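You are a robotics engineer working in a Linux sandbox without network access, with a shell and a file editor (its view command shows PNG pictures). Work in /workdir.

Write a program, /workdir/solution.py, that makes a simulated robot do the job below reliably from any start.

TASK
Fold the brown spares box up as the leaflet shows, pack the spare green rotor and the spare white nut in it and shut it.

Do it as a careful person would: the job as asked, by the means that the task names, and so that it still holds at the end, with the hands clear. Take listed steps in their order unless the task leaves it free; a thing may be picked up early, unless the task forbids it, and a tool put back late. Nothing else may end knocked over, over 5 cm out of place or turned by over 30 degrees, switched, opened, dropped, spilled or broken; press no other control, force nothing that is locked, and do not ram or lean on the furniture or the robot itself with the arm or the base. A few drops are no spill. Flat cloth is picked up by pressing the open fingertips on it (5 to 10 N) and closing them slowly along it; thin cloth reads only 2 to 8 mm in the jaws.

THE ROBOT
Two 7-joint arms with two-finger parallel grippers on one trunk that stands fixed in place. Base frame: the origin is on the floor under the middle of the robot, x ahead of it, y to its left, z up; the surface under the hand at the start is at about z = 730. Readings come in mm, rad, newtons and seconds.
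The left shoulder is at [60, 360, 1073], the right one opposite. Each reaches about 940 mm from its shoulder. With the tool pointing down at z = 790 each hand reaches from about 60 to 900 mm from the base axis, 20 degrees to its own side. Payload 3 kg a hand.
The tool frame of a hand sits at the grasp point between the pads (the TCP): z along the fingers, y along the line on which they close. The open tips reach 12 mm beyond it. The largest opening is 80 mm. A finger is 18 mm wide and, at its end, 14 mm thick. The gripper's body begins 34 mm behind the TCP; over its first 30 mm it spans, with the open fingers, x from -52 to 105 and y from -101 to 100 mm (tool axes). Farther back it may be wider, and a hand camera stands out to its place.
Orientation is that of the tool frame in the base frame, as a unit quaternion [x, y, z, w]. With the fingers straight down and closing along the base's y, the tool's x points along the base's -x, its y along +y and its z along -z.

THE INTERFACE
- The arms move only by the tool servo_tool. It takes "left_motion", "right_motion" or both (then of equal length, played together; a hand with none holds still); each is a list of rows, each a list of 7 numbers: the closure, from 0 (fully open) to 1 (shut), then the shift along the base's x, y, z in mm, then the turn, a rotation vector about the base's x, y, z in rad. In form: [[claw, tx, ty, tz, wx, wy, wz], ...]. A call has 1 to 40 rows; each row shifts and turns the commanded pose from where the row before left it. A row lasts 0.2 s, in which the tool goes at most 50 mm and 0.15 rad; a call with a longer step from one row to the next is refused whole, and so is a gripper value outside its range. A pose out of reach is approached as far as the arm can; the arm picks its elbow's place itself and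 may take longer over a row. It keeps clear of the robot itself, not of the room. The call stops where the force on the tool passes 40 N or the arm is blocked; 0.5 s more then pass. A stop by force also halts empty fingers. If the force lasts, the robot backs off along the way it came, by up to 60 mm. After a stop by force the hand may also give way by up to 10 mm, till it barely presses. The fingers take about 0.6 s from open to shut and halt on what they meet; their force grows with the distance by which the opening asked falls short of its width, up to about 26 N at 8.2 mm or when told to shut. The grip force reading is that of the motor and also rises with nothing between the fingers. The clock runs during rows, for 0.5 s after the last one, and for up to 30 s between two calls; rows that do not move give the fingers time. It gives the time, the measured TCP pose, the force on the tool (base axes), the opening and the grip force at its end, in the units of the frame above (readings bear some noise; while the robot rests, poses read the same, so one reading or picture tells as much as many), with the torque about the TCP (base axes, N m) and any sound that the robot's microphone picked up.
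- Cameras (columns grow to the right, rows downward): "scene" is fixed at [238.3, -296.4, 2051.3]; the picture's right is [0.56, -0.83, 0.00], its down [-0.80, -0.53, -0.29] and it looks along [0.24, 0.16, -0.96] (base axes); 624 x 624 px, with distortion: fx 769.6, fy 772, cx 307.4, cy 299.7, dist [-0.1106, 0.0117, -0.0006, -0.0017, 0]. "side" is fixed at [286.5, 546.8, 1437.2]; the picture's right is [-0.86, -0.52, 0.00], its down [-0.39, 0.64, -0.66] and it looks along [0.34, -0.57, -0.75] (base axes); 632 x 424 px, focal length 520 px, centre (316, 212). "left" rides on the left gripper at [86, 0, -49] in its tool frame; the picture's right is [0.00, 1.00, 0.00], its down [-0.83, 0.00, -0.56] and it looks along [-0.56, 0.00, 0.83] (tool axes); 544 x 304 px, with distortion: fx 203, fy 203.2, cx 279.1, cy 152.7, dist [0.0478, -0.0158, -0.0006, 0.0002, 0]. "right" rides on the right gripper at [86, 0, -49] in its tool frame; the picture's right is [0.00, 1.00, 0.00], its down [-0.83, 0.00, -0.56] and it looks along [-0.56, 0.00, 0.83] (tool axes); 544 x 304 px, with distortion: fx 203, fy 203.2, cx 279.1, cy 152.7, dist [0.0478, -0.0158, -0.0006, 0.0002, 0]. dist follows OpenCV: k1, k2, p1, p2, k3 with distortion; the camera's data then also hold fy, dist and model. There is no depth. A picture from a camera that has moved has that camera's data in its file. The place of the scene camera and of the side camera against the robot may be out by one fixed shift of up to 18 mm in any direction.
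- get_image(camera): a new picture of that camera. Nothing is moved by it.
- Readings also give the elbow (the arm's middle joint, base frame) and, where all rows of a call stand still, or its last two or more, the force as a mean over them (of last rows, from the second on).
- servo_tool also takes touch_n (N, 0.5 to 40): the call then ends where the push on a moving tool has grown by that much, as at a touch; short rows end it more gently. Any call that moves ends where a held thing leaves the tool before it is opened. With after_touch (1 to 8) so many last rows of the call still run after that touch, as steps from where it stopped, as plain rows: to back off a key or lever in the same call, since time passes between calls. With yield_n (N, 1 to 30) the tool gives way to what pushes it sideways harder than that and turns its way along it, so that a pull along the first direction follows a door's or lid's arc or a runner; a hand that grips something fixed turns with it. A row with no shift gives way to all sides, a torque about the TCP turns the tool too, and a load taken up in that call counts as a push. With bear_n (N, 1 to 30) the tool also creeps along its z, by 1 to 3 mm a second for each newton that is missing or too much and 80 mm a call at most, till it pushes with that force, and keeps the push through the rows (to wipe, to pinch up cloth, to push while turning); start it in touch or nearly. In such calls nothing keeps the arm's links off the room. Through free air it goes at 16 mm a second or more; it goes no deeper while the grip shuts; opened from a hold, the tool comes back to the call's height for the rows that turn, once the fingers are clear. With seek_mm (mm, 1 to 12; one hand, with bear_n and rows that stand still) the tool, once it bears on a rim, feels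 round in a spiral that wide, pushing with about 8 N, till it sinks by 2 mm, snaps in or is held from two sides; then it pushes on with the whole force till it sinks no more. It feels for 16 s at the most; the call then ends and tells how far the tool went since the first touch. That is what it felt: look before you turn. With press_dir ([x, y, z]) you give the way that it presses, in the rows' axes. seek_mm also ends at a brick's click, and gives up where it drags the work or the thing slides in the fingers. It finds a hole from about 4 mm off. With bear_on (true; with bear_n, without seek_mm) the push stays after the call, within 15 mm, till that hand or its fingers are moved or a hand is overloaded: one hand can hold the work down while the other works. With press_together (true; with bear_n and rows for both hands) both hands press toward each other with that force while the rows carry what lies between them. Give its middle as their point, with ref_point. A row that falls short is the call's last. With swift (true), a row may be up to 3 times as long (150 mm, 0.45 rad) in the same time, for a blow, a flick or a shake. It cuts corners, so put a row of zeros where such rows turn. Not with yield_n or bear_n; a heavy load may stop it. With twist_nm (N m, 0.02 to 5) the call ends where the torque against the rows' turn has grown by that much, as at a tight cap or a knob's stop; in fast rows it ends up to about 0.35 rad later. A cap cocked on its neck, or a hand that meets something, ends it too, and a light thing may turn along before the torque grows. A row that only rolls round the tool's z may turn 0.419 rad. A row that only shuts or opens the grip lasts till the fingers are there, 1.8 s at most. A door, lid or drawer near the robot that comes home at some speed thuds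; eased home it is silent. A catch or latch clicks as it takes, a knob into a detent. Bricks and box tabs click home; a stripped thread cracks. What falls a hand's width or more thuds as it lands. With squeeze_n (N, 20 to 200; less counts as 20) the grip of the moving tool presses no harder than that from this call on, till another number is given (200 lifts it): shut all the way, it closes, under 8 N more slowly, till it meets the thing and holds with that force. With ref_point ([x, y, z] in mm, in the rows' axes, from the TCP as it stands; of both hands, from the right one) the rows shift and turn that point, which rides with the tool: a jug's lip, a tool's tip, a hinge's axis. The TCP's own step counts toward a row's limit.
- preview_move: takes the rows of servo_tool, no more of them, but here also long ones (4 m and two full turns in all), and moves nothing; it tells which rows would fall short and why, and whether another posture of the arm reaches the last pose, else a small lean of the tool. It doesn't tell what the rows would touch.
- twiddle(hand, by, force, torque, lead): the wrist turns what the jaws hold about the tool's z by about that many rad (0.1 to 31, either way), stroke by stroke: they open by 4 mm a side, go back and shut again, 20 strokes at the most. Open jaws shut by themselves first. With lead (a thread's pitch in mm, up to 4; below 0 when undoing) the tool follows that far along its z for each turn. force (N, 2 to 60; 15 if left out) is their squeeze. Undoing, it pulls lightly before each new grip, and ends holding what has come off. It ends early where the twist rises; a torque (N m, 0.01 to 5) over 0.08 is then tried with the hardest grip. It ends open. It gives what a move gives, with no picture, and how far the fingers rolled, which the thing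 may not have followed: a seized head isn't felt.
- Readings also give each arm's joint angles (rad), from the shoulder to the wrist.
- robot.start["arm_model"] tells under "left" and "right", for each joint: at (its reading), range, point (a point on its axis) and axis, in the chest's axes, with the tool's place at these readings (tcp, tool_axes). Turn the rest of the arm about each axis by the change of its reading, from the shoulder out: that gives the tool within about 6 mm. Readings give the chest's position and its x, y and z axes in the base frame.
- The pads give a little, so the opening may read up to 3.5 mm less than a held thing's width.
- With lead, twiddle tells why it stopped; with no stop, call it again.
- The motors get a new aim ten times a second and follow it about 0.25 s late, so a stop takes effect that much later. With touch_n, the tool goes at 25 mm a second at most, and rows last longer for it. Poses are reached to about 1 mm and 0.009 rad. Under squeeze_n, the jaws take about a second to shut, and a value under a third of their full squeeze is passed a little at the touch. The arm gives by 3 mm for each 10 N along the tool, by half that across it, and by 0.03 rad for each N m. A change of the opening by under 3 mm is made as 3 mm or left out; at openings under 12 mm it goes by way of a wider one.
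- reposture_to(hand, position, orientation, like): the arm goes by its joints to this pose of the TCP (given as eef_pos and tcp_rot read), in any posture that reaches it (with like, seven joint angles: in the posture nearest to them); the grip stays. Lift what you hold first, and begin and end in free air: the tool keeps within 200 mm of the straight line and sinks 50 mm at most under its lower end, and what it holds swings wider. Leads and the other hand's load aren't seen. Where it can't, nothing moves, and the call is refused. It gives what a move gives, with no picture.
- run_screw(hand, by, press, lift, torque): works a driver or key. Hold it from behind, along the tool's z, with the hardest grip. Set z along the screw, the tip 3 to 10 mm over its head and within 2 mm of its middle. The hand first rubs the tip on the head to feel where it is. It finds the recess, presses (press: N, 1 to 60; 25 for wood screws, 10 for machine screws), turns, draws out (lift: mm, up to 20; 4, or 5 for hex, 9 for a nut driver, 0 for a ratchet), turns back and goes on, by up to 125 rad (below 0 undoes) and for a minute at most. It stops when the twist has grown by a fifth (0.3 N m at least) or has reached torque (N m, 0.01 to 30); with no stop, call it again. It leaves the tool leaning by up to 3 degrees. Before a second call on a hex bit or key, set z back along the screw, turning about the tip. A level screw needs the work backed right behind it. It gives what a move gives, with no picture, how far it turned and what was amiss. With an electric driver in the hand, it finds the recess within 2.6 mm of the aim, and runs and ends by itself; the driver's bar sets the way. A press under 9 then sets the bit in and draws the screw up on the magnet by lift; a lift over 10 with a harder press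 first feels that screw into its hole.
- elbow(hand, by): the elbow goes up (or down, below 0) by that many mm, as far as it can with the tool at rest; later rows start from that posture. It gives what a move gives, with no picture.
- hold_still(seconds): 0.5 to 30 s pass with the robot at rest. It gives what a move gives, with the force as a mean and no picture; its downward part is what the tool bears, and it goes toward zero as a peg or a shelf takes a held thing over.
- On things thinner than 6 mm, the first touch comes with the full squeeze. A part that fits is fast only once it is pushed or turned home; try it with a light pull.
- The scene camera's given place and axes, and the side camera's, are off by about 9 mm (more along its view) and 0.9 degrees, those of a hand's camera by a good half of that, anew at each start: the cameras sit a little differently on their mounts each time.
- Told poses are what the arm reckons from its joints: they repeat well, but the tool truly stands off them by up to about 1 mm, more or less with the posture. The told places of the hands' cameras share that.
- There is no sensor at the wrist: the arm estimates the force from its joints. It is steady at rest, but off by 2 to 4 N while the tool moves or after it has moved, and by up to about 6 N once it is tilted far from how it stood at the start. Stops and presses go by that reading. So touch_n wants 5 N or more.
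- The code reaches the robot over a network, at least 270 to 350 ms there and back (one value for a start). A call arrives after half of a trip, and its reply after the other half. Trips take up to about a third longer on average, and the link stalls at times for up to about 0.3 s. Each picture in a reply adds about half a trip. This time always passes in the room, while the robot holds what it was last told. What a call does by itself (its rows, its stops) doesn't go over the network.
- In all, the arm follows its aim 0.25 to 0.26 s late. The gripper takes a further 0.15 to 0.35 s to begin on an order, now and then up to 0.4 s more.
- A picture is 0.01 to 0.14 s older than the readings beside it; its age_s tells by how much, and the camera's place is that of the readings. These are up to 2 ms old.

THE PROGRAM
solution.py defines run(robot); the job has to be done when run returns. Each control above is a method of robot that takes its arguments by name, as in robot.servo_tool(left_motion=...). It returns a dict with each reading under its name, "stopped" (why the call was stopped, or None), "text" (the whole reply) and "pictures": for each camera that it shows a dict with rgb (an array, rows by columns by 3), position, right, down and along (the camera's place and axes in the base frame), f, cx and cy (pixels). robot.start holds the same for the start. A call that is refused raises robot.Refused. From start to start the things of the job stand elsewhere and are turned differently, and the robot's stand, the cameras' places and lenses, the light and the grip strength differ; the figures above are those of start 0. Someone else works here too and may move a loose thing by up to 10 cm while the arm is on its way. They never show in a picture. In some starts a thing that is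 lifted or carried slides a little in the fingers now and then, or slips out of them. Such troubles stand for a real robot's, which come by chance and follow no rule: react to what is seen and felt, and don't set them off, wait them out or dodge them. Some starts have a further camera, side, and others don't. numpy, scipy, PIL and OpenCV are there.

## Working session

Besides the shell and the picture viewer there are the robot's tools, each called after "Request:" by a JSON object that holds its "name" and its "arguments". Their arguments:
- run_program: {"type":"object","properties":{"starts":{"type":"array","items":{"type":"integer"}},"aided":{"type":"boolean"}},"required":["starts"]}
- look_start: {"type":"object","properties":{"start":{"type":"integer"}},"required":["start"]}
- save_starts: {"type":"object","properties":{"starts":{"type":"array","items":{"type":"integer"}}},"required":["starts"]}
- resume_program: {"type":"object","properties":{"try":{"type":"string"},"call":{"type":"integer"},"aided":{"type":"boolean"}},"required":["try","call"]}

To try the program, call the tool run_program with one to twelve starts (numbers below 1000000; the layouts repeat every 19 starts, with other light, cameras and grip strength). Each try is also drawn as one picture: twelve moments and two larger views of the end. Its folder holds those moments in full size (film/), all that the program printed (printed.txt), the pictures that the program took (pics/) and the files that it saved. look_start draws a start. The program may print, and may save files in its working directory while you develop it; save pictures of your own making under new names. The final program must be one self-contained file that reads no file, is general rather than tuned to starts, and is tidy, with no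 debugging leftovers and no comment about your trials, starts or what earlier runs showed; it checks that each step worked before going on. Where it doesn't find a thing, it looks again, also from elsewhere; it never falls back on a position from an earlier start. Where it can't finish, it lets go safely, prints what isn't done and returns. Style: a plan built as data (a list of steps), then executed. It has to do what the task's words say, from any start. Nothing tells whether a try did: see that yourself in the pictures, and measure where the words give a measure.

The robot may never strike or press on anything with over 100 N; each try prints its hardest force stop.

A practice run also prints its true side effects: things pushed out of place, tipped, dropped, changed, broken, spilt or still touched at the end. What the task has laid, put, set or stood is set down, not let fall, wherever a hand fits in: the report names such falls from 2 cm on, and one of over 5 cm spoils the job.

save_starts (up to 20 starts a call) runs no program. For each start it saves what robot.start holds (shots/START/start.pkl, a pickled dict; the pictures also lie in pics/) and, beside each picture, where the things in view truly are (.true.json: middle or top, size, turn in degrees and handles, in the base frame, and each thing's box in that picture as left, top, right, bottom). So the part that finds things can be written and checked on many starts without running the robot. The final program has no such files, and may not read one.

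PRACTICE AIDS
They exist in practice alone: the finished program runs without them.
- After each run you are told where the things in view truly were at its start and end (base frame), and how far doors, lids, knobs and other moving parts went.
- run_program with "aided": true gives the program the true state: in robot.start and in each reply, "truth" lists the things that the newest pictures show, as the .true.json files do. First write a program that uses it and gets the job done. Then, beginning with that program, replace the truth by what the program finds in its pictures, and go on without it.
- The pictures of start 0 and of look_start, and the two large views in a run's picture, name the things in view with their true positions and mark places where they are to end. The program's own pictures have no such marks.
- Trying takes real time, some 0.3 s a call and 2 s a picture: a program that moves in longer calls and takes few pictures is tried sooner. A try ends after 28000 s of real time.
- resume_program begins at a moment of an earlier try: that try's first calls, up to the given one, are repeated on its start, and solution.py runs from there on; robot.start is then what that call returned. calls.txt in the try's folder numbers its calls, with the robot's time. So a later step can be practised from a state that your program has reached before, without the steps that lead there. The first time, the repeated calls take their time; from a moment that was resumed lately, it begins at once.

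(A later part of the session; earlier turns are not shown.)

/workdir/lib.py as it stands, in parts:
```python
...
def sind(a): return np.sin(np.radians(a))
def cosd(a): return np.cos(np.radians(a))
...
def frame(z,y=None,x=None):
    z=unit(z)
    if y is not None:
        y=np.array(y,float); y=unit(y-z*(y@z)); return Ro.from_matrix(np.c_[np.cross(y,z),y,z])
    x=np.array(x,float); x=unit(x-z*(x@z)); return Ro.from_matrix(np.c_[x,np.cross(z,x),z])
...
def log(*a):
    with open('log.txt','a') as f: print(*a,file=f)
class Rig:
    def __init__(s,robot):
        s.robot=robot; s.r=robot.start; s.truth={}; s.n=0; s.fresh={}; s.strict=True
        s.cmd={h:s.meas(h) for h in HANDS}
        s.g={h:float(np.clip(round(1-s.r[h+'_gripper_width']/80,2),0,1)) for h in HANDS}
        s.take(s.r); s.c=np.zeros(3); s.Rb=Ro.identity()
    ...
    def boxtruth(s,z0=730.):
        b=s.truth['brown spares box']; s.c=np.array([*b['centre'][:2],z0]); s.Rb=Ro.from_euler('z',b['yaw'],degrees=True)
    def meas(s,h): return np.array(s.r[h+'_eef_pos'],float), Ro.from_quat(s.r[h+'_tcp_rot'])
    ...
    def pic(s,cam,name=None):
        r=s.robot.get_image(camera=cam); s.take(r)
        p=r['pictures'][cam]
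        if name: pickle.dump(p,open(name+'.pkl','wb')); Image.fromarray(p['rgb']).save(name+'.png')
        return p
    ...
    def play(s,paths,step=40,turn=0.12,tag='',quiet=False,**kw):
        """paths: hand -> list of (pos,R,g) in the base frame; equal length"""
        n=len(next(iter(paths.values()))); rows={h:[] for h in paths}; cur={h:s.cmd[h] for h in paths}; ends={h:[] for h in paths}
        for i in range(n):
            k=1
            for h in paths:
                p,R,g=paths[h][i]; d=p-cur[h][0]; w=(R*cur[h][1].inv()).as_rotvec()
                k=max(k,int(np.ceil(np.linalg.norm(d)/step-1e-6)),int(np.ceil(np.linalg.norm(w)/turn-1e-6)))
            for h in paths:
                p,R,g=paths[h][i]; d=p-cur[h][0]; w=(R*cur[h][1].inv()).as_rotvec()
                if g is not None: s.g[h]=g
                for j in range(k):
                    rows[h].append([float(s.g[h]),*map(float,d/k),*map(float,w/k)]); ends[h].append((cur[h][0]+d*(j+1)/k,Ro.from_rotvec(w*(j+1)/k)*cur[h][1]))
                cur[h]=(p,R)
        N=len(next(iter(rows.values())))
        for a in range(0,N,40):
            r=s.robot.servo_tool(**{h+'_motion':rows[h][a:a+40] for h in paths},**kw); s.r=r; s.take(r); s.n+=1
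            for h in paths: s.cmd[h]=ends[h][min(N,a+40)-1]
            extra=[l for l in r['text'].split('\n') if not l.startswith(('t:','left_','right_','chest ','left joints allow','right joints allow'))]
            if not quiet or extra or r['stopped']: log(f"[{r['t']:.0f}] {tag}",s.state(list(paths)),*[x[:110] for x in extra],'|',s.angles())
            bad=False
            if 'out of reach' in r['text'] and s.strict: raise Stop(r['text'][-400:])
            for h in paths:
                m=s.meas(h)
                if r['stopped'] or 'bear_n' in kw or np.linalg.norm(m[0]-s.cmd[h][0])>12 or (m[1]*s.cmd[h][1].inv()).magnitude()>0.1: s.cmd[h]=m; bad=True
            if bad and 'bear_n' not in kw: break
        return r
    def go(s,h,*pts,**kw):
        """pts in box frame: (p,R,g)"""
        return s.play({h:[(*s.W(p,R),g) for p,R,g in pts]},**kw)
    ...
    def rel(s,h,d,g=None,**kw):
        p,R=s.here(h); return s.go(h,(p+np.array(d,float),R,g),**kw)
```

```bash
cd /workdir; my/L
```

```text
/workdir/runs/008_start0
[10]   R [-20.  -60.   17.6] e[-0.   0.   7.6] F[-5.3 -3.9 18.2] w0.0 |  box=[0 0 1] y-7 t0
trial 1.5
[17]   L [-112.6   53.6   15.7] e[ 0.4 -1.4  0.6] F[-1.8 -0.3  2.2] w80.0 |  box=[0 0 1] y-7 t0
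[19]   L [-105.5   53.3   15. ] e[-1.1 -1.7 -0.1] F[-7.  -0.1  4.3] w80.0 |  box=[0 0 1] y-7 t0
[20]   L [-104.6   54.1   16.1] e[-0.2 -0.9 -1. ] F[-3.3 -1.7 -0.2] w80.0 | LS=1 box=[1 0 1] y-7 t0
[21]   L [-104.3   54.2   17.9] e[-0.  -0.8 -1.2] F[-3.6 -3.2 -1.3] w80.0 | LS=3 box=[1 0 1] y-7 t0
[22]   L [-102.4   53.4   21.7] e[ 1.5 -1.6 -0.4] F[ 0.  -1.9 -1.9] w80.0 | LS=1 box=[1 0 1] y-7 t0
[24]   L [-102.3   53.7   25.4] e[ 0.8 -1.3 -0.7] F[-1.6 -1.6 -1.8] w80.0 | LS=1 box=[1 0 1] y-7 t0
[26]   L [-101.    54.1   30.4] e[ 0.6 -0.9 -0.7] F[-0.9 -0.2  0.3] w80.0 | LS=1 box=[1 0 1] y-7 t0
[28]   L [-98.1  53.6  36. ] e[ 0.9 -1.4 -1.1] F[-0.3 -0.8  0.2] w80.0 | LS=1 box=[1 0 1] y-7 t0
trial 3
[30]   L [-112.2   53.9   15.4] e[ 0.7 -1.1  0.3] F[-1.4 -1.7  4.2] w80.0 | LS=1 box=[1 0 1] y-7 t0
[32]   L [-104.    53.8   15.3] e[-1.1 -1.2  0.2] F[-7.4 -1.8  4.4] w80.0 | LS=1 box=[1 0 1] y-7 t0
[33]   L [-103.7   54.4   15.7] e[-0.8 -0.6 -1.4] F[-6.6 -2.6  0.6] w80.0 | LS=1 box=[2 0 1] y-7 t0
[34]   L [-103.4   54.4   16.4] e[-0.6 -0.6 -2.7] F[-7.5 -1.3 -0.5] w80.0 | LS=2 box=[2 0 1] y-7 t0
[36]   L [-102.2   54.7   19.6] e[ 0.2 -0.3 -2.5] F[-5.5 -1.2 -0.6] w80.0 | LS=5 box=[ 3 -1  1] y-8 t0
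[37]   L [-100.7   53.7   24.9] e[ 0.9 -1.3 -1.2] F[-1.5 -1.2  0.2] w80.0 | LS=1 box=[ 3 -1  1] y-8 t0
[38]   L [-98.8  54.6  30.5] e[ 1.2 -0.4 -0.6] F[-0.7 -2.5  0.2] w80.0 | LS=1 box=[ 3 -1  1] y-8 t0
[40]   L [-96.1  54.   35.9] e[ 1.2 -1.  -1.2] F[ 0.4 -1.4  1.1] w80.0 | LS=1 box=[ 3 -1  1] y-8 t0
trial 4.5
[43]   L [-112.1   53.9   15.5] e[ 0.8 -1.1  0.4] F[-0.7 -0.5  4.5] w80.0 | LS=1 box=[ 3 -1  1] y-8 t0
[45]   L [-102.3   53.6   15.3] e[-0.9 -1.4  0.2] F[-6.7 -1.2  5.1] w80.0 | LS=1 box=[ 3 -1  1] y-8 t0
[46]   L [-102.    53.9   15.7] e[-0.6 -1.1 -1.4] F[-6.1 -2.3  1.3] w80.0 | LS=1 box=[ 3 -1  1] y-8 t0
[47]   L [-101.6   54.4   16.7] e[-0.3 -0.6 -2.4] F[-6.2 -2.6  0.4] w80.0 | LS=2 box=[ 3 -1  1] y-8 t0
[48]   L [-101.5   54.5   19.7] e[-0.6 -0.5 -2.4] F[-4.8 -1.1 -0.9] w80.0 | LS=5 box=[ 3 -1  1] y-8 t0
[50]   L [-99.1  54.7  25.3] e[ 0.9 -0.3 -0.8] F[-1.6 -1.1  1. ] w80.0 | LS=1 box=[ 3 -1  1] y-8 t0
[51]   L [-97.2  54.7  30.4] e[ 1.2 -0.3 -0.7] F[-0.5 -1.   0.3] w80.0 | LS=1 box=[ 3 -1  1] y-8 t0
[53]   L [-94.7  54.6  36.7] e[ 0.9 -0.4 -0.4] F[-2.  -1.  -0.6] w80.0 | LS=1 box=[ 3 -1  1] y-8 t0
[56] u-125  L [-84.7  53.6  36.1] e[ 1.3 -1.4 -0.7] F[-1.2 -1.3  0.6] w80.0 | LS=1 box=[ 3 -1  1] y-8 t0
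[57] u-112  L [-71.5  54.4  35.8] e[ 1.5 -0.6 -1. ] F[-1.7 -2.3  0.7] w80.0 | LS=1 box=[ 3 -1  1] y-8 t0
[59] u-130  L [-89.9  53.9  36.5] e[ 1.  -1.1 -0.3] F[-1.2 -0.7  1. ] w80.0 | LS=1 box=[ 3 -1  1] y-8 t0
[61] u-98  L [-57.7  54.4  36. ] e[ 1.3 -0.6 -0.8] F[-0.7 -1.2  1.6] w80.0 | LS=1 box=[ 3 -1  1] y-8 t0
[62] u-115  L [-74.8  54.1  36. ] e[ 1.1 -0.9 -0.8] F[-1.  -1.8  0.7] w80.0 | LS=1 box=[ 3 -1  1] y-8 t0
[64] u-130  L [-90.   54.4  35.7] e[ 0.9 -0.6 -1.1] F[-1.4 -0.3  1.4] w80.0 | LS=1 box=[ 3 -1  1] y-8 t0
[66] u-90  L [-49.4  54.2  36.2] e[ 1.6 -0.8 -0.6] F[-2.5 -3.4  0.4] w80.0 | LS=1 box=[ 3 -1  1] y-8 t0
[67] u-105  L [-64.8  54.6  35.7] e[ 1.1 -0.4 -1.1] F[-2.4 -1.4 -0.1] w80.0 | LS=1 box=[ 3 -1  1] y-8 t0
[69] u-125  L [-85.1  53.9  36. ] e[ 0.8 -1.1 -0.8] F[-2.8 -0.8 -0.7] w80.0 | LS=1 box=[ 3 -1  1] y-8 t0
[71] u-83  L [-42.2  54.7  36.1] e[ 1.8 -0.3 -0.7] F[-1.8 -0.2 -0.3] w80.0 | LS=1 box=[ 3 -1  1] y-8 t0
[72] u-95  L [-54.8  54.3  35.7] e[ 1.1 -0.7 -1.1] F[-0.1 -0.4  0.5] w80.0 | LS=1 box=[ 3 -1  1] y-8 t0
[74] u-120  L [-79.7  54.6  36.5] e[ 1.2 -0.4 -0.3] F[-0.5 -2.2 -0.9] w80.0 | LS=1 box=[ 3 -1  1] y-8 t0
[77] u-75  L [-35.2  54.4  36.1] e[ 0.7 -0.6 -0.7] F[-2.   0.1 -0.4] w80.0 | LS=1 box=[ 3 -1  1] y-8 t0
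[78] u-90  L [-49.3  54.6  36.4] e[ 1.6 -0.4 -0.4] F[-1.5 -2.3  1.1] w80.0 | LS=1 box=[ 3 -1  1] y-8 t0
[80] u-110  L [-69.6  54.   36.7] e[ 1.3 -1.  -0.1] F[-0.1 -0.7  0.4] w80.0 | LS=1 box=[ 3 -1  1] y-8 t0
[82] u-66  L [-25.5  53.9  36.2] e[ 1.5 -1.1 -0.6] F[-1.6 -1.8  0.3] w80.0 | LS=1 box=[ 3 -1  1] y-8 t0
[84] u-85  L [-44.4  53.7  35.8] e[ 1.6 -1.3 -1. ] F[-0.9 -2.3 -0.3] w80.0 | LS=1 box=[ 3 -1  1] y-8 t0
[86] u-110  L [-69.7  54.2  36.5] e[ 1.2 -0.8 -0.3] F[-1.3 -2.1  0.1] w80.0 | LS=1 box=[ 3 -1  1] y-8 t0
[97]   L [-69.7  54.3  36.4] e[ 1.2 -0.7 -0.4] F[-1.4 -1.6  0.6] w80.0 | LS=1 box=[3 0 1] y-8 t0
```

```bash
cd /workdir; python3 - <<'E'
s=open('lib.py').read()
s=s.replace("""w{s.r[h+'_gripper_width']}\"""","""T{np.round(s.Rb.inv().apply(s.r[h+'_ft_torque'])*100).astype(int)} w{s.r[h+'_gripper_width']} f{s.r[h+'_finger_force']:.0f}\"""")
open('lib.py','w').write(s)
E
cat > solution.py <<'E'
import sys; sys.path.insert(0,'/workdir')
from lib import *
def run(robot):
    G=Rig(robot); G.boxtruth()
    D=[0,0,-1]
    RL=frame(D,x=[-1,0,0])
    q=dict(quiet=True)
    G.go('left',([-165,200,250],RL,0),**q)
    G.pic('scene')
    def P(uB,z,t,w,wc=None,v=0):
        R=frame([sind(t),0,-cosd(t)],y=[-1,0,0])
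        tip=R.apply([0,-w/2,12])
        return (np.array([uB,v,z])-tip,R,1-(wc or w)/80)
    G.go('left',P(-67,100,1,80,v=200),P(-67,100,1,80),P(-67,10,1,80),**q)
    G.go('left',P(-67,-4,1,80),step=3)
    G.go('left',P(-67,-4,1,78,73),P(-67,-4,1,78,73),P(-67,-4,1,78,73),step=3)
    for t in [0,-1,-2,-4,-6,-9,-12,-15]:
        G.go('left',P(-67,-4,t,78,73),step=3,turn=0.02,tag=f't{t}')
    for w in [70,65,60,55,50,45,40,35]:
        G.go('left',*[P(-67,-4,-15,w,w)]*3,step=3,tag=f'w{w}')
    G.pic('scene');G.pic('side');G.pic('left');G.pic('right')
    for w in [45,55,70]:
        G.go('left',*[P(-67,-4,-15,w,w)]*3,step=6,tag=f'w{w}')
    robot.hold_still(seconds=10)
    G.rel('left',[0,0,0])
E
```

```text
(no output)
```

Request:
{"name": "run_program", "arguments": {"starts": [0], "aided": true}}

```text
start 0: the program ran to its end; ended at 54 s after 30 calls; force stops 0; side effects: spares box is still touched; picture: runs/009_start0/film.png
truly, at the start (base frame, mm): brown spares box middle [541.0, -29.0, 731.0], turned -7.0 degrees; spare green rotor middle [562.0, -396.0, 746.0], turned -139.0 degrees; brown spares box inside top [541.0, -27.0, 733.0], turned -7.0 degrees; spare white nut middle [550.0, -301.0, 743.0], turned -169.0 degrees; brown spares box right side middle [661.0, -43.0, 731.0], turned to 0.0 degrees (shut 90.0, open 0.0); brown spares box right back ear middle [674.0, 69.0, 731.0], turned to 0.0 degrees (shut 90.0, open 0.0); brown spares box back wall middle [554.0, 83.0, 731.0], turned to -0.0 degrees (shut 90.0, open 0.0); brown spares box right front ear middle [647.0, -157.0, 731.0], turned to -0.0 degrees (shut 90.0, open 0.0); brown spares box front wall middle [528.0, -142.0, 731.0], turned to -0.0 degrees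 (shut 90.0, open 0.0); brown spares box wall top middle [525.0, -169.0, 731.0], turned to -0.0 degrees (shut 90.0, open 0.0); brown spares box left side middle [421.0, -15.0, 731.0], turned to 0.0 degrees (shut 90.0, open 0.0); brown spares box right lid wing middle [677.0, 181.0, 731.0], turned to 0.0 degrees (shut 90.0, open 0.0); spares box leaflet middle [903.0, -4.0, 863.0], turned -87.0 degrees; brown spares box lid middle [567.0, 191.0, 731.0], turned to 0.0 degrees (shut 90.0, open 0.0); brown spares box inner wall middle [521.0, -196.0, 731.0], turned to 0.0 degrees (shut 90.0, open 0.0); brown spares box left back ear middle [435.0, 97.0, 731.0], turned to 0.0 degrees (shut 90.0, open 0.0)
truly, at the end (base frame, mm): brown spares box middle [548.0, -31.0, 731.0], turned -6.0 degrees; spare green rotor middle [562.0, -396.0, 746.0], turned -139.0 degrees; brown spares box inside top [548.0, -29.0, 733.0], turned -6.0 degrees; spare white nut middle [550.0, -301.0, 743.0], turned -169.0 degrees; brown spares box left side middle [428.0, -17.0, 732.0], turned to 0.1 degrees (shut 90.0, open 0.0); brown spares box left back ear middle [441.0, 95.0, 732.0], turned to 0.1 degrees (shut 90.0, open 0.0); brown spares box left front ear middle [415.0, -132.0, 732.0], turned to 0.0 degrees (shut 90.0, open 0.0); brown spares box back wall middle [561.0, 82.0, 732.0], turned to 0.0 degrees (shut 90.0, open 0.0); brown spares box front wall middle [535.0, -143.0, 732.0], turned to 0.1 degrees (shut 90.0, open 0.0); brown spares box wall top middle [532.0, -171.0, 732.0], turned to -0.0 degrees (shut 90.0, open 0.0); brown spares box inner wall middle [529.0, -197.0, 732.0], turned to -0.0 degrees (shut 90.0, open 0.0); brown spares box right side middle [668.0, -44.0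, 732.0], turned to 0.0 degrees (shut 90.0, open 0.0); brown spares box left lid wing middle [463.0, 205.0, 732.0], turned to 0.0 degrees (shut 90.0, open 0.0); brown spares box lid middle [573.0, 189.0, 732.0], turned to -0.0 degrees (shut 90.0, open 0.0); brown spares box right back ear middle [680.0, 68.0, 732.0], turned to 0.0 degrees (shut 90.0, open 0.0); brown spares box right front ear middle [655.0, -159.0, 732.0], turned to 0.0 degrees (shut 90.0, open 0.0)
truly, parts that move: brown spares box right side turns from 90 (shut) to 0 (open) degrees: 0 at the start, 0 to 0 on the way, 0 at the end; brown spares box right back ear turns from 90 (shut) to 0 (open) degrees: 0 at the start, 0 to 0 on the way, 0 at the end; brown spares box back wall turns from 90 (shut) to 0 (open) degrees: -0 at the start, -0 to -0 on the way, 0 at the end; brown spares box right front ear turns from 90 (shut) to 0 (open) degrees: -0 at the start, -0 to -0 on the way, 0 at the end; brown spares box front wall turns from 90 (shut) to 0 (open) degrees: -0 at the start, -0 to 0.1 on the way, 0.1 at the end; brown spares box wall top turns from 90 (shut) to 0 (open) degrees: -0 at the start, -0 to -0 on the way, -0 at the end; brown spares box left side turns from 90 (shut) to 0 (open) degrees: 0 at the start, 0 to 6.3 on the way, 0.1 at the end; brown spares box right lid wing turns from 90 (shut) to 0 (open) degrees: 0 at the start, 0 to 0 on the way, 0 at the end
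```

```bash
cd /workdir; my/L
```

```text
/workdir/runs/009_start0
[11]   L [-107.    -0.2   13.4] e[ 0.2 -0.2  6.1] F[-5.5  2.3 14.1] T[ 15 -16  11] w79.4 f0 |  box=[0 0 1] y-7 t0
[13]   L [-106.    -0.9   13.2] e[ 0.2 -0.9  5.9] F[-6.   1.  14.2] T[ 13 -31   7] w75.2 f4 |  box=[ 1 -1  1] y-7 t0
[14] t0  L [-105.8   -1.    13.5] e[ 0.2 -1.   5.5] F[-4.8  0.6 12.6] T[ 16 -37   3] w75.2 f4 | LS=1 box=[ 2 -1  1] y-7 t0
[15] t-1  L [-105.6   -1.    14.2] e[ 0.2 -1.   5.5] F[-5.4  1.5 14.4] T[ -1 -52   3] w75.2 f5 | LS=2 box=[ 2 -1  1] y-7 t0
[16] t-2  L [-105.2   -1.1   14.8] e[ 0.3 -1.1  5.4] F[-5.8  1.9 14.5] T[ -7 -57   2] w75.0 f5 | LS=4 box=[ 2 -1  1] y-7 t0
[18] t-4  L [-104.7   -1.1   16.1] e[ 0.3 -1.1  5.4] F[-3.5  0.4 12.3] T[-14 -68  -1] w75.0 f4 | LS=6 box=[ 2 -1  1] y-7 t0
[19] t-6  L [-103.2   -1.2   17.9] e[ 1.3 -1.2  5.9] F[-2.3 -1.6 10.9] T[  7 -52  -6] w73.0 f0 |  box=[ 2 -1  1] y-7 t0
[20] t-9  L [-102.3   -1.1   19.9] e[ 1.3 -1.1  5.9] F[-3.  -0.4 11.6] T[ 18 -57 -11] w73.0 f0 |  box=[ 2 -1  1] y-7 t0
[22] t-12  L [-101.    -1.2   22.4] e[ 1.6 -1.2  6.6] F[-3.4 -1.9 12.8] T[ 20 -74 -15] w72.8 f0 |  box=[ 2 -1  1] y-7 t0
[23] t-15  L [-99.9  -1.   24.3] e[ 1.6 -1.   6.6] F[-4.7 -2.  14.6] T[ 15 -74  -9] w72.4 f0 |  box=[ 2 -1  1] y-7 t0
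[25] w70  L [-97.   -1.2  23.8] e[ 0.7 -1.2  7.2] F[-8.   1.5 16.4] T[ 13 -70   6] w67.5 f0 |  box=[ 2 -1  1] y-7 t0
[26] w65  L [-94.3  -1.2  23.2] e[ 1.  -1.2  7.2] F[-6.1  0.3 15.4] T[  1 -76   4] w62.9 f0 |  box=[ 3 -1  1] y-7 t0
[28] w60  L [-92.4  -1.3  22.4] e[ 0.4 -1.3  7. ] F[-7.9  1.  17.4] T[  4 -79  13] w58.1 f0 |  box=[ 2 -1  1] y-7 t0
[29] w55  L [-89.7  -1.1  22.4] e[ 0.7 -1.1  7.7] F[-8.1 -0.5 16. ] T[ 20 -77   7] w53.6 f0 |  box=[ 3 -1  1] y-7 t0
[30] w50  L [-87.   -1.3  21.6] e[ 1.1 -1.3  7.5] F[-5.6 -2.1 16.8] T[ 22 -75   1] w48.3 f0 |  box=[ 3 -2  1] y-7 t0
[32] w45  L [-84.8  -1.2  21. ] e[ 0.8 -1.2  7.6] F[-7.5 -1.4 18.3] T[ 23 -66  -3] w43.3 f0 |  box=[ 3 -2  1] y-7 t0
[33] w40  L [-82.6  -1.1  20.4] e[ 0.6 -1.1  7.6] F[-6.9 -0.7 18.1] T[ 17 -43   2] w38.4 f0 |  box=[ 2 -1  1] y-7 t0
[35] w35  L [-79.9  -1.4  19.8] e[ 0.9 -1.4  7.7] F[-5.5 -0.7 18.4] T[ 12 -59   4] w34.0 f0 |  box=[ 3 -2  1] y-7 t0
[39] w45  L [-82.9  -1.3  21.2] e[ 2.8 -1.3  7.8] F[ 0.6 -3.  15.6] T[ 27 -42  -2] w44.5 f0 |  box=[ 5 -1  1] y-7 t0
[40] w55  L [-88.4  -1.1  22.4] e[ 2.  -1.1  7.7] F[-1.2 -1.  14.6] T[ 52 -45   1] w54.3 f0 |  box=[ 4 -1  1] y-7 t0
[42] w70  L [-93.7  -1.3  23.8] e[ 4.  -1.3  7.2] F[ 0.8 -0.8 14.8] T[ 41 -81   3] w70.1 f0 |  box=[ 7 -1  1] y-6 t0
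[54]   L [-93.8  -1.3  23.8] e[ 3.9 -1.3  7.2] F[ 0.5 -0.8 15. ] T[ 40 -82   5] w70.1 f0 |  box=[ 7 -1  1] y-6 t0
```

```bash
cd /workdir; cat > solution.py <<'E'
import sys; sys.path.insert(0,'/workdir')
from lib import *
def run(robot):
    G=Rig(robot); G.boxtruth()
    D=[0,0,-1]
    RL=frame(D,x=[-1,0,0])
    q=dict(quiet=True)
    G.go('left',([-165,200,250],RL,0),**q)
    G.pic('scene')
    def P(uB,z,t,w,wc=None,v=0):
        R=frame([sind(t),0,-cosd(t)],y=[-1,0,0])
        tip=R.apply([0,-w/2,12])
        return (np.array([uB,v,z])-tip,R,1-(wc or w)/80)
    G.go('left',P(-67,100,1,80,v=200),P(-67,100,1,80),**q)
    for z,wc,t0 in [(-6,70,1.5),(-7,66,2)]:
        G.boxtruth()
        log('trial',z,wc)
        G.go('left',P(-66,10,t0,80),**q)
        G.go('left',P(-66,z,t0,80),step=3)
        G.go('left',P(-66,z,t0,76,wc),P(-66,z,t0,76,wc),P(-66,z,t0,76,wc),step=3)
        for t in [-4,-9,-15]:
            G.go('left',P(-66,z,t,75,wc),step=3,turn=0.04,tag=f't{t}')
        if G.truth['LS']['now']>10: break
        G.go('left',P(-66,15,-15,75,wc),P(-66,15,0,80))
    for w in [60,50,40,30]:
        G.go('left',*[P(-66,-4,-15,w,w)]*3,step=3,tag=f'w{w}')
    G.pic('scene');G.pic('side');G.pic('left');G.pic('right')
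    for w in [45,55,70]:
        G.go('left',*[P(-66,-4,-15,w,w)]*3,step=6,tag=f'w{w}')
    robot.hold_still(seconds=10)
    G.rel('left',[0,0,0])
E
```

```text
(no output)
```

Request:
{"name": "run_program", "arguments": {"starts": [0], "aided": true}}

```text
start 0: the program ran to its end; ended at 58 s after 30 calls; force stops 1, the hardest at 40 N; side effects: spares box is still touched; picture: runs/010_start0/film.png
truly, at the start (base frame, mm): brown spares box middle [541.0, -29.0, 731.0], turned -7.0 degrees; spare green rotor middle [562.0, -396.0, 746.0], turned -139.0 degrees; brown spares box inside top [541.0, -27.0, 733.0], turned -7.0 degrees; spare white nut middle [550.0, -301.0, 743.0], turned -169.0 degrees; brown spares box right side middle [661.0, -43.0, 731.0], turned to 0.0 degrees (shut 90.0, open 0.0); brown spares box right back ear middle [674.0, 69.0, 731.0], turned to 0.0 degrees (shut 90.0, open 0.0); brown spares box back wall middle [554.0, 83.0, 731.0], turned to -0.0 degrees (shut 90.0, open 0.0); brown spares box right front ear middle [647.0, -157.0, 731.0], turned to -0.0 degrees (shut 90.0, open 0.0); brown spares box front wall middle [528.0, -142.0, 731.0], turned to -0.0 degrees (shut 90.0, open 0.0); brown spares box wall top middle [525.0, -169.0, 731.0], turned to -0.0 degrees (shut 90.0, open 0.0); brown spares box left side middle [421.0, -15.0, 731.0], turned to 0.0 degrees (shut 90.0, open 0.0); brown spares box right lid wing middle [677.0, 181.0, 731.0], turned to 0.0 degrees (shut 90.0, open 0.0); spares box leaflet middle [903.0, -4.0, 863.0], turned -87.0 degrees; brown spares box lid middle [567.0, 191.0, 731.0], turned to 0.0 degrees (shut 90.0, open 0.0); brown spares box inner wall middle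 [521.0, -196.0, 731.0], turned to 0.0 degrees (shut 90.0, open 0.0); brown spares box left back ear middle [435.0, 97.0, 731.0], turned to 0.0 degrees (shut 90.0, open 0.0)
truly, at the end (base frame, mm): brown spares box middle [565.0, -33.0, 731.0], turned -6.0 degrees; spare green rotor middle [562.0, -396.0, 746.0], turned -139.0 degrees; brown spares box inside top [565.0, -31.0, 733.0], turned -6.0 degrees; spare white nut middle [550.0, -301.0, 743.0], turned -169.0 degrees; brown spares box left side middle [445.0, -21.0, 732.0], turned to 0.6 degrees (shut 90.0, open 0.0); brown spares box left back ear middle [456.0, 91.0, 732.0], turned to 0.0 degrees (shut 90.0, open 0.0); brown spares box left front ear middle [434.0, -136.0, 732.0], turned to 0.0 degrees (shut 90.0, open 0.0); brown spares box front wall middle [554.0, -146.0, 732.0], turned to 0.1 degrees (shut 90.0, open 0.0); brown spares box back wall middle [576.0, 80.0, 731.0], turned to 0.0 degrees (shut 90.0, open 0.0); brown spares box wall top middle [551.0, -173.0, 732.0], turned to -0.0 degrees (shut 90.0, open 0.0); brown spares box inner wall middle [549.0, -200.0, 732.0], turned to -0.0 degrees (shut 90.0, open 0.0); brown spares box left lid wing middle [477.0, 201.0, 732.0], turned to 0.0 degrees (shut 90.0, open 0.0); brown spares box right side middle [685.0, -45.0, 732.0], turned to 0.0 degrees (shut 90.0, open 0.0); brown spares box lid middle [586.0, 187.0, 732.0], turned to -0.0 degrees (shut 90.0, open 0.0); brown spares box right back ear middle [696.0, 68.0, 732.0], turned to 0.2 degrees (shut 90.0, open 0.0); brown spares box right front ear middle [674.0, -159.0, 732.0], turned to 0.1 degrees (shut 90.0, open 0.0)
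truly, parts that move: brown spares box right side turns from 90 (shut) to 0 (open) degrees: 0 at the start, 0 to 0 on the way, 0 at the end; brown spares box right back ear turns from 90 (shut) to 0 (open) degrees: 0 at the start, 0 to 0.2 on the way, 0.2 at the end; brown spares box back wall turns from 90 (shut) to 0 (open) degrees: -0 at the start, -0 to 0.1 on the way, 0 at the end; brown spares box right front ear turns from 90 (shut) to 0 (open) degrees: -0 at the start, -0 to 0.1 on the way, 0.1 at the end; brown spares box front wall turns from 90 (shut) to 0 (open) degrees: -0 at the start, -0 to 0.1 on the way, 0.1 at the end; brown spares box wall top turns from 90 (shut) to 0 (open) degrees: -0 at the start, -0 to -0 on the way, -0 at the end; brown spares box left side turns from 90 (shut) to 0 (open) degrees: 0 at the start, 0 to 6.4 on the way, 0.6 at the end; brown spares box right lid wing turns from 90 (shut) to 0 (open) degrees: 0 at the start, 0 to 0 on the way, 0 at the end
```

```bash
cd /workdir; my/L
```

```text
/workdir/runs/010_start0
trial -6 70
[13]   L [-106.2   -0.8   13.2] e[ 0.1 -0.8  8.3] F[-8.2  4.1 19.9] T[25  0  6] w80.0 f0 |  box=[0 0 1] y-7 t0
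[15]   L [-104.2   -1.6   13.1] e[ 0.1 -1.6  8.1] F[-9.3  1.3 20.3] T[ 24 -19   9] w71.8 f5 |  box=[5 0 1] y-6 t0
[17] t-4  L [-101.8   -1.9   15.9] e[ 0.7 -1.9  7.3] F[-5.7 -1.1 16.2] T[  7 -75  -1] w71.2 f3 | LS=6 box=[6 0 1] y-6 t0
[18] t-9  L [-98.9  -1.9  19.3] e[ 2.3 -1.9  7.6] F[-3.8  0.  14.8] T[ 27 -63  -6] w68.8 f0 |  box=[7 0 1] y-6 t0
[20] t-15  L [-96.8  -2.1  23.4] e[ 2.4 -2.1  8.1] F[-6.3  0.  18.1] T[ 23 -88 -13] w68.2 f0 |  box=[7 0 1] y-6 t0
[21]   L [-105.8   -0.7   27.5] e[ 0.2 -0.7  0.5] F[-1.  -2.1  0.3] T[24 -6 -9] w79.8 f0 |  box=[6 0 2] y-6 t0
trial -7 66
[24]   L [-106.3   -0.4   13.3] e[ 0.1 -0.4  9.7] F[-8.9  2.1 21.9] T[34 17  5] w80.0 f0 |  box=[0 0 1] y-6 t0
[26]   L [-104.7   -0.    13.3] e[-0.3 -0.   9.6] F[-3.3 -0.   1.8] T[ 10 -32  10] w65.9 f0 stops so far: 1, the hardest at 40 N stopped in row 3 (left hand): the force on the tool passed its limit at 40 N (the readings 
[28] t-4  L [-101.    -1.8   15.8] e[ 1.6 -1.8  8.2] F[-4.2  2.2 19.5] T[ 26 -78   7] w65.2 f0 stops so far: 1, the hardest at 40 N | LS=1 box=[9 0 1] y-6 t0
[29] t-9  L [-99.5  -1.9  18.6] e[ 1.6 -1.9  7.9] F[-4.8  1.8 18.5] T[ 33 -89   8] w65.2 f0 stops so far: 1, the hardest at 40 N | LS=1 box=[9 0 1] y-6 t0
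[30] t-15  L [-97.   -1.6  22.7] e[ 2.2 -1.6  8.4] F[-7.8  3.1 21.8] T[ 14 -94  21] w64.0 f0 stops so far: 1, the hardest at 40 N | LS=1 box=[9 0 1] y-6 t0
[32]   L [-105.9   -1.1   26.7] e[ 0.1 -1.1 -0.3] F[-1.5 -2.1  0.4] T[23 -3 -4] w79.6 f0 stops so far: 1, the hardest at 40 N | LS=1 box=[9 0 2] y-6 t0
[35] w60  L [-91.4  -1.8  22.5] e[ 0.5 -1.8  7.1] F[-9.7  1.1 18.5] T[ 25 -85   1] w57.6 f0 stops so far: 1, the hardest at 40 N | LS=1 box=[13  0  1] y-6 t0
[36] w50  L [-86.2  -2.2  21.3] e[ 0.8 -2.2  7.2] F[-7.5  1.5 19.4] T[ 23 -62   2] w47.5 f0 stops so far: 1, the hardest at 40 N | LS=1 box=[13 -1  1] y-6 t0
[38] w40  L [-80.2  -2.7  20.6] e[ 2.1 -2.7  7.8] F[-4.3  0.7 17.8] T[  9 -72   0] w39.3 f0 stops so far: 1, the hardest at 40 N | LS=1 box=[15  0  1] y-6 t0
[40] w30  L [-77.1  -2.8  19.4] e[ 0.3 -2.8  7.9] F[-7.7 -0.2 18.1] T[  8 -49   6] w28.3 f0 stops so far: 1, the hardest at 40 N | LS=1 box=[13 -1  1] y-6 t0
[43] w45  L [-81.8  -2.9  21. ] e[ 2.8 -2.9  7.6] F[-0.  -1.5 18.1] T[ 15 -51  -8] w44.6 f0 stops so far: 1, the hardest at 40 N | LS=1 box=[16 -1  1] y-6 t0
[45] w55  L [-85.7  -3.   22. ] e[ 3.8 -3.   7.3] F[-1.  -1.2 17.5] T[ 23 -62  -5] w54.0 f0 stops so far: 1, the hardest at 40 N | LS=1 box=[17 -1  1] y-6 t0
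[46] w70  L [-92.3  -2.9  24.2] e[ 4.4 -2.9  7.6] F[ 4.  -2.9 13.4] T[ 34 -72 -19] w70.1 f1 stops so far: 1, the hardest at 40 N | LS=1 box=[18 -1  1] y-6 t0
[58]   L [-92.6  -2.8  24.2] e[ 4.1 -2.8  7.6] F[ 2.8 -2.8 13.9] T[ 37 -76 -19] w69.9 f0 stops so far: 1, the hardest at 40 N | LS=1 box=[18 -1  1] y-6 t0
```

```bash
cd /workdir; python3 - <<'E'
s=open('lib.py').read()
s=s.replace("'left joints allow',","'left joints allow','stops so far',")
open('lib.py','w').write(s)
E
cat > solution.py <<'E'
import sys; sys.path.insert(0,'/workdir')
from lib import *
def run(robot):
    G=Rig(robot); G.boxtruth()
    D=[0,0,-1]
    RL=frame(D,x=[-1,0,0])
    q=dict(quiet=True)
    G.go('left',([-165,200,250],RL,0),**q)
    G.pic('scene')
    # support function on the table
    def sup(R,name,p=(-100,430)):
        ax=R.inv().apply([0,0,-1]); h=abs(ax[0])*9+abs(ax[1])*14+ax[2]*12
        G.go('left',([*p,h+15],R,1),**q)
        G.go('left',([*p,h-3.5],R,1),step=4,**q)
        m=G.meas('left'); ax=m[1].inv().apply([0,0,-1])
        log(name,'dir',np.round(ax*1000),'h %.1f'%(m[0][2]-730),'box model %.1f'%(abs(ax[0])*9+abs(ax[1])*14+ax[2]*12))
        G.rel('left',[0,0,15],**q)
    G.go('left',([-100,430,100],RL,1),**q)
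    for a in [0,3,8,15,30,45,58,-8,-20]:
        sup(frame([0,-sind(a),-cosd(a)],x=[0,-1,0]) if False else RL*Ro.from_euler('y',-a,degrees=True),f'y{a}')
    for a in [3,8,15,22,-8,-20]:
        sup(RL*Ro.from_euler('x',a,degrees=True),f'x{a}')
    G.go('left',([-100,430,30],RL,1),**q)
    G.go('left',([-100,430,4],RL,1),step=4,tag='press table')
    for d in [10,10,-10,-10]: G.rel('left',[0,d,0],step=2,tag='drag')
    G.go('left',([-100,430,100],RL,1),([0,0,100],RL,1),([0,0,20],RL,1),**q)
    G.go('left',([0,0,8],RL,1),step=4,tag='press card')
    for d in [10,10,-10,-10]: G.rel('left',[0,d,0],step=2,tag='drag')
    G.go('left',([0,0,100],RL,0),**q)
    G.c=np.zeros(3); G.Rb=Ro.identity()
    R=frame([0,cosd(34),sind(34)],x=[0,0,-1])
    R=frame([0,cosd(34),-sind(34)],x=[0,0,1])
    G.go('left',([520,100,1050],frame([0,0,-1],x=[0,1,0]),0.4),**q)
    G.go('right',([520,-300,1000],frame([0,0,-1],x=[0,-1,0]),0),**q)
    R=frame([0,cosd(34),-sind(34)],x=[0,0,-1])
    G.strict=False
    G.go('right',(np.array([520,-130,1000])-R.apply([86,0,-49]),R,0),**q)
    G.go('left',([520,20,1050],frame([0,0,-1],x=[0,1,0]),0.4))
    G.pic('right','g0')
    G.go('left',([520,-30,1060],frame([0,0,-1],x=[0,1,0]),0.4))
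    G.pic('right','g1')
    G.go('left',([520,100,1050],frame([0,0,-1],x=[0,1,0]),0.7))
    G.pic('left','g2')
E
```

```text
(no output)
```

Request:
{"name": "run_program", "arguments": {"starts": [0], "aided": true}}

```text
start 0: the program crashed; ended at 24 s after 16 calls; force stops 0; side effects: none; picture: runs/011_start0/film.png
truly, at the start (base frame, mm): brown spares box middle [541.0, -29.0, 731.0], turned -7.0 degrees; spare green rotor middle [562.0, -396.0, 746.0], turned -139.0 degrees; brown spares box inside top [541.0, -27.0, 733.0], turned -7.0 degrees; spare white nut middle [550.0, -301.0, 743.0], turned -169.0 degrees; brown spares box right side middle [661.0, -43.0, 731.0], turned to 0.0 degrees (shut 90.0, open 0.0); brown spares box right back ear middle [674.0, 69.0, 731.0], turned to 0.0 degrees (shut 90.0, open 0.0); brown spares box back wall middle [554.0, 83.0, 731.0], turned to -0.0 degrees (shut 90.0, open 0.0); brown spares box right front ear middle [647.0, -157.0, 731.0], turned to -0.0 degrees (shut 90.0, open 0.0); brown spares box front wall middle [528.0, -142.0, 731.0], turned to -0.0 degrees (shut 90.0, open 0.0); brown spares box wall top middle [525.0, -169.0, 731.0], turned to -0.0 degrees (shut 90.0, open 0.0); brown spares box left side middle [421.0, -15.0, 731.0], turned to 0.0 degrees (shut 90.0, open 0.0); brown spares box right lid wing middle [677.0, 181.0, 731.0], turned to 0.0 degrees (shut 90.0, open 0.0); spares box leaflet middle [903.0, -4.0, 863.0], turned -87.0 degrees; brown spares box lid middle [567.0, 191.0, 731.0], turned to 0.0 degrees (shut 90.0, open 0.0); brown spares box inner wall middle [521.0, -196.0, 731.0], turned to 0.0 degrees (shut 90.0, open 0.0); brown spares box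 left back ear middle [435.0, 97.0, 731.0], turned to 0.0 degrees (shut 90.0, open 0.0)
truly, at the end (base frame, mm): brown spares box middle [541.0, -29.0, 731.0], turned -7.0 degrees; spare green rotor middle [562.0, -396.0, 746.0], turned -139.0 degrees; brown spares box inside top [541.0, -27.0, 733.0], turned -7.0 degrees; spare white nut middle [550.0, -301.0, 743.0], turned -169.0 degrees; brown spares box lid flap middle [579.0, 293.0, 731.0], turned to 0.0 degrees (shut 90.0, open 0.0); brown spares box left lid wing middle [458.0, 207.0, 731.0], turned to 0.0 degrees (shut 90.0, open 0.0); brown spares box lid middle [567.0, 191.0, 731.0], turned to 0.0 degrees (shut 90.0, open 0.0); brown spares box right lid wing middle [677.0, 181.0, 731.0], turned to 0.0 degrees (shut 90.0, open 0.0); brown spares box left back ear middle [435.0, 97.0, 731.0], turned to 0.0 degrees (shut 90.0, open 0.0); brown spares box back wall middle [554.0, 83.0, 731.0], turned to -0.0 degrees (shut 90.0, open 0.0); grey tray middle [562.0, -362.0, 735.0], turned -169.0 degrees; brown spares box right back ear middle [674.0, 69.0, 731.0], turned to 0.0 degrees (shut 90.0, open 0.0); brown spares box inner wall middle [521.0, -196.0, 731.0], turned to 0.0 degrees (shut 90.0, open 0.0); brown spares box left side middle [421.0, -15.0, 731.0], turned to 0.0 degrees (shut 90.0, open 0.0); brown spares box wall top middle [525.0, -169.0, 731.0], turned to -0.0 degrees (shut 90.0, open 0.0)
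truly, parts that move: brown spares box right side turns from 90 (shut) to 0 (open) degrees: 0 at the start, 0 to 0 on the way, 0 at the end; brown spares box right back ear turns from 90 (shut) to 0 (open) degrees: 0 at the start, 0 to 0 on the way, 0 at the end; brown spares box back wall turns from 90 (shut) to 0 (open) degrees: -0 at the start, -0 to -0 on the way, -0 at the end; brown spares box right front ear turns from 90 (shut) to 0 (open) degrees: -0 at the start, -0 to -0 on the way, -0 at the end; brown spares box front wall turns from 90 (shut) to 0 (open) degrees: -0 at the start, -0 to -0 on the way, -0 at the end; brown spares box wall top turns from 90 (shut) to 0 (open) degrees: -0 at the start, -0 to -0 on the way, -0 at the end; brown spares box left side turns from 90 (shut) to 0 (open) degrees: 0 at the start, 0 to 0 on the way, 0 at the end; brown spares box right lid wing turns from 90 (shut) to 0 (open) degrees: 0 at the start, 0 to 0 on the way, 0 at the end
Traceback (most recent call last):
  File "solution.py", line 20, in run
    sup(frame([0,-sind(a),-cosd(a)],x=[0,-1,0]) if False else RL*Ro.from_euler('y',-a,degrees=True),f'y{a}')
    ~~~^^^^^^^^^^^^^^^^^^^^^^^^^^^^^^^^^^^^^^^^^^^^^^^^^^^^^^^^^^^^^^^^^^^^^^^^^^^^^^^^^^^^^^^^^^^^^^^^^^^^^
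  File "solution.py", line 13, in sup
    G.go('left',([*p,h+15],R,1),**q)
    ~~~~^^^^^^^^^^^^^^^^^^^^^^^^^^^^
  File "/workdir/lib.py", line 87, in go
    return s.play({h:[(*s.W(p,R),g) for p,R,g in pts]},**kw)
           ~~~~~~^^^^^^^^^^^^^^^^^^^^^^^^^^^^^^^^^^^^^^^^^^^
  File "/workdir/lib.py", line 79, in play
    if 'out of reach' in r['text'] and s.strict: raise Stop(r['text'][-400:])
                                                 ^^^^^^^^^^^^^^^^^^^^^^^^^^^^
lib.Stop: ht_force: [-0.5, -0.1, -2.8]
right_ft_torque: [0.07, -0.1, -0.1]
right_gripper_width: 80.0
right_finger_force: 0.0
right_joint angles: [-0.284, -0.428, 0.005, 2.566, 0.003, 1.005, -0.283]
right_elbow: [5.9, -344.1, 1394.9]
left joints allow a turn about the tool's z of: [3.491, -2.618]
chest position: [0.0, -0.0, 1073.0]
chest axes: [[1.0, 0.0001, -0.0001], [-0.0001, 1.0, 0.0], [0.0001, 0.0, 1.0]]
```

```bash
cd /workdir; my/L; d=$(ls -d runs/*|tail -1); python3 -c "
from PIL import Image
W=Image.new('RGB',(1632,1216))
for j in range(3): W.paste(Image.open('$d/g%d.png'%j).resize((816,456),Image.LANCZOS),((j%2)*816,(j//2)*456))
W.crop((0,0,1632,912)).save('my/a.png')"
```

```text
/workdir/runs/011_start0
y0 dir [   0.    0. 1000.] h 11.7 box model 12.0
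y3 dir [ 48.   3. 999.] h 12.4 box model 12.5
y8 dir [140.   1. 990.] h 12.8 box model 13.2
y15 dir [262.  -1. 965.] h 13.6 box model 13.9
[24]   L [-98.8 430.   28.8] e[ 1.2 -0.  -1.1] F[ 0.3 -0.1  0.2] T[-5 -5  0] w0.0 f20 left hand out of reach, approached as far as the arm can: row 3 (row 3: joint 6 at its end (1 is at the should |  box=[0 0 1] y-7 t0Traceback (most recent call last):
  File "<string>", line 4, in <module>
    for j in range(3): W.paste(Image.open('runs/011_start0/g%d.png'%j).resize((816,456),Image.LANCZOS),((j%2)*816,(j//2)*456))
                               ~~~~~~~~~~^^^^^^^^^^^^^^^^^^^^^^^^^^^^^
    fp = builtins.open(filename, "rb")
FileNotFoundError: [Errno 2] No such file or directory: 'runs/011_start0/g0.png'
```

```bash
cd /workdir; python3 - <<'E'
s=open('solution.py').read()
s=s.replace("p=(-100,430)","p=(130,380)").replace("[-100,430,","[130,380,")
s=s.replace("for a in [0,3,8,15,30,45,58,-8,-20]:","for a in [0,30,45,58,-8,-20]:")
s=s.replace("sup(frame([0,-sind(a),-cosd(a)],x=[0,-1,0]) if False else RL*Ro.from_euler('y',-a,degrees=True),f'y{a}')","sup(frame([sind(a),0,-cosd(a)],y=[0,1,0]),f'y{a}')")
s=s.replace("    G.pic('scene')\n","    G.pic('scene'); G.strict=False\n")
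open('solution.py','w').write(s)
E
```

```text
(no output)
```

Request:
{"name": "run_program", "arguments": {"starts": [0], "aided": true}}

```text
start 0: the program ran to its end; ended at 105 s after 61 calls; force stops 3, the hardest at 48 N; side effects: none; picture: runs/012_start0/film.png
truly, at the start (base frame, mm): brown spares box middle [541.0, -29.0, 731.0], turned -7.0 degrees; spare green rotor middle [562.0, -396.0, 746.0], turned -139.0 degrees; brown spares box inside top [541.0, -27.0, 733.0], turned -7.0 degrees; spare white nut middle [550.0, -301.0, 743.0], turned -169.0 degrees; brown spares box right side middle [661.0, -43.0, 731.0], turned to 0.0 degrees (shut 90.0, open 0.0); brown spares box right back ear middle [674.0, 69.0, 731.0], turned to 0.0 degrees (shut 90.0, open 0.0); brown spares box back wall middle [554.0, 83.0, 731.0], turned to -0.0 degrees (shut 90.0, open 0.0); brown spares box right front ear middle [647.0, -157.0, 731.0], turned to -0.0 degrees (shut 90.0, open 0.0); brown spares box front wall middle [528.0, -142.0, 731.0], turned to -0.0 degrees (shut 90.0, open 0.0); brown spares box wall top middle [525.0, -169.0, 731.0], turned to -0.0 degrees (shut 90.0, open 0.0); brown spares box left side middle [421.0, -15.0, 731.0], turned to 0.0 degrees (shut 90.0, open 0.0); brown spares box right lid wing middle [677.0, 181.0, 731.0], turned to 0.0 degrees (shut 90.0, open 0.0); spares box leaflet middle [903.0, -4.0, 863.0], turned -87.0 degrees; brown spares box lid middle [567.0, 191.0, 731.0], turned to 0.0 degrees (shut 90.0, open 0.0); brown spares box inner wall middle [521.0, -196.0, 731.0], turned to 0.0 degrees (shut 90.0, open 0.0); brown spares box left back ear middle [435.0, 97.0, 731.0], turned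 to 0.0 degrees (shut 90.0, open 0.0)
truly, at the end (base frame, mm): brown spares box middle [547.0, -22.0, 732.0], turned -7.0 degrees; spare green rotor middle [562.0, -396.0, 746.0], turned -139.0 degrees; brown spares box inside top [548.0, -20.0, 733.0], turned -7.0 degrees; spare white nut middle [550.0, -301.0, 743.0], turned -169.0 degrees; brown spares box back wall middle [561.0, 91.0, 732.0], turned to -0.0 degrees (shut 90.0, open 0.0); brown spares box front wall middle [534.0, -134.0, 732.0], turned to 0.0 degrees (shut 90.0, open 0.0); brown spares box left side middle [428.0, -7.0, 732.0], turned to 0.0 degrees (shut 90.0, open 0.0); brown spares box left back ear middle [441.0, 105.0, 732.0], turned to 0.0 degrees (shut 90.0, open 0.0); brown spares box wall top middle [530.0, -161.0, 732.0], turned to -0.0 degrees (shut 90.0, open 0.0); brown spares box left front ear middle [414.0, -121.0, 732.0], turned to 0.0 degrees (shut 90.0, open 0.0); brown spares box lid middle [574.0, 198.0, 731.0], turned to 0.0 degrees (shut 90.0, open 0.0); brown spares box inner wall middle [527.0, -188.0, 732.0], turned to -0.0 degrees (shut 90.0, open 0.0); brown spares box right side middle [667.0, -36.0, 732.0], turned to 0.0 degrees (shut 90.0, open 0.0); brown spares box left lid wing middle [465.0, 214.0, 732.0], turned to 0.0 degrees (shut 90.0, open 0.0); brown spares box right front ear middle [653.0, -151.0, 732.0], turned to 0.0 degrees (shut 90.0, open 0.0); brown spares box right back ear middle [681.0, 75.0, 732.0], turned to 0.0 degrees (shut 90.0, open 0.0)
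truly, parts that move: brown spares box right side turns from 90 (shut) to 0 (open) degrees: 0 at the start, 0 to 0 on the way, 0 at the end; brown spares box right back ear turns from 90 (shut) to 0 (open) degrees: 0 at the start, 0 to 0 on the way, 0 at the end; brown spares box back wall turns from 90 (shut) to 0 (open) degrees: -0 at the start, -0 to -0 on the way, -0 at the end; brown spares box right front ear turns from 90 (shut) to 0 (open) degrees: -0 at the start, -0 to -0 on the way, 0 at the end; brown spares box front wall turns from 90 (shut) to 0 (open) degrees: -0 at the start, -0 to -0 on the way, 0 at the end; brown spares box wall top turns from 90 (shut) to 0 (open) degrees: -0 at the start, -0 to -0 on the way, -0 at the end; brown spares box left side turns from 90 (shut) to 0 (open) degrees: 0 at the start, 0 to 0 on the way, 0 at the end; brown spares box right lid wing turns from 90 (shut) to 0 (open) degrees: 0 at the start, 0 to 0 on the way, 0 at the end
```

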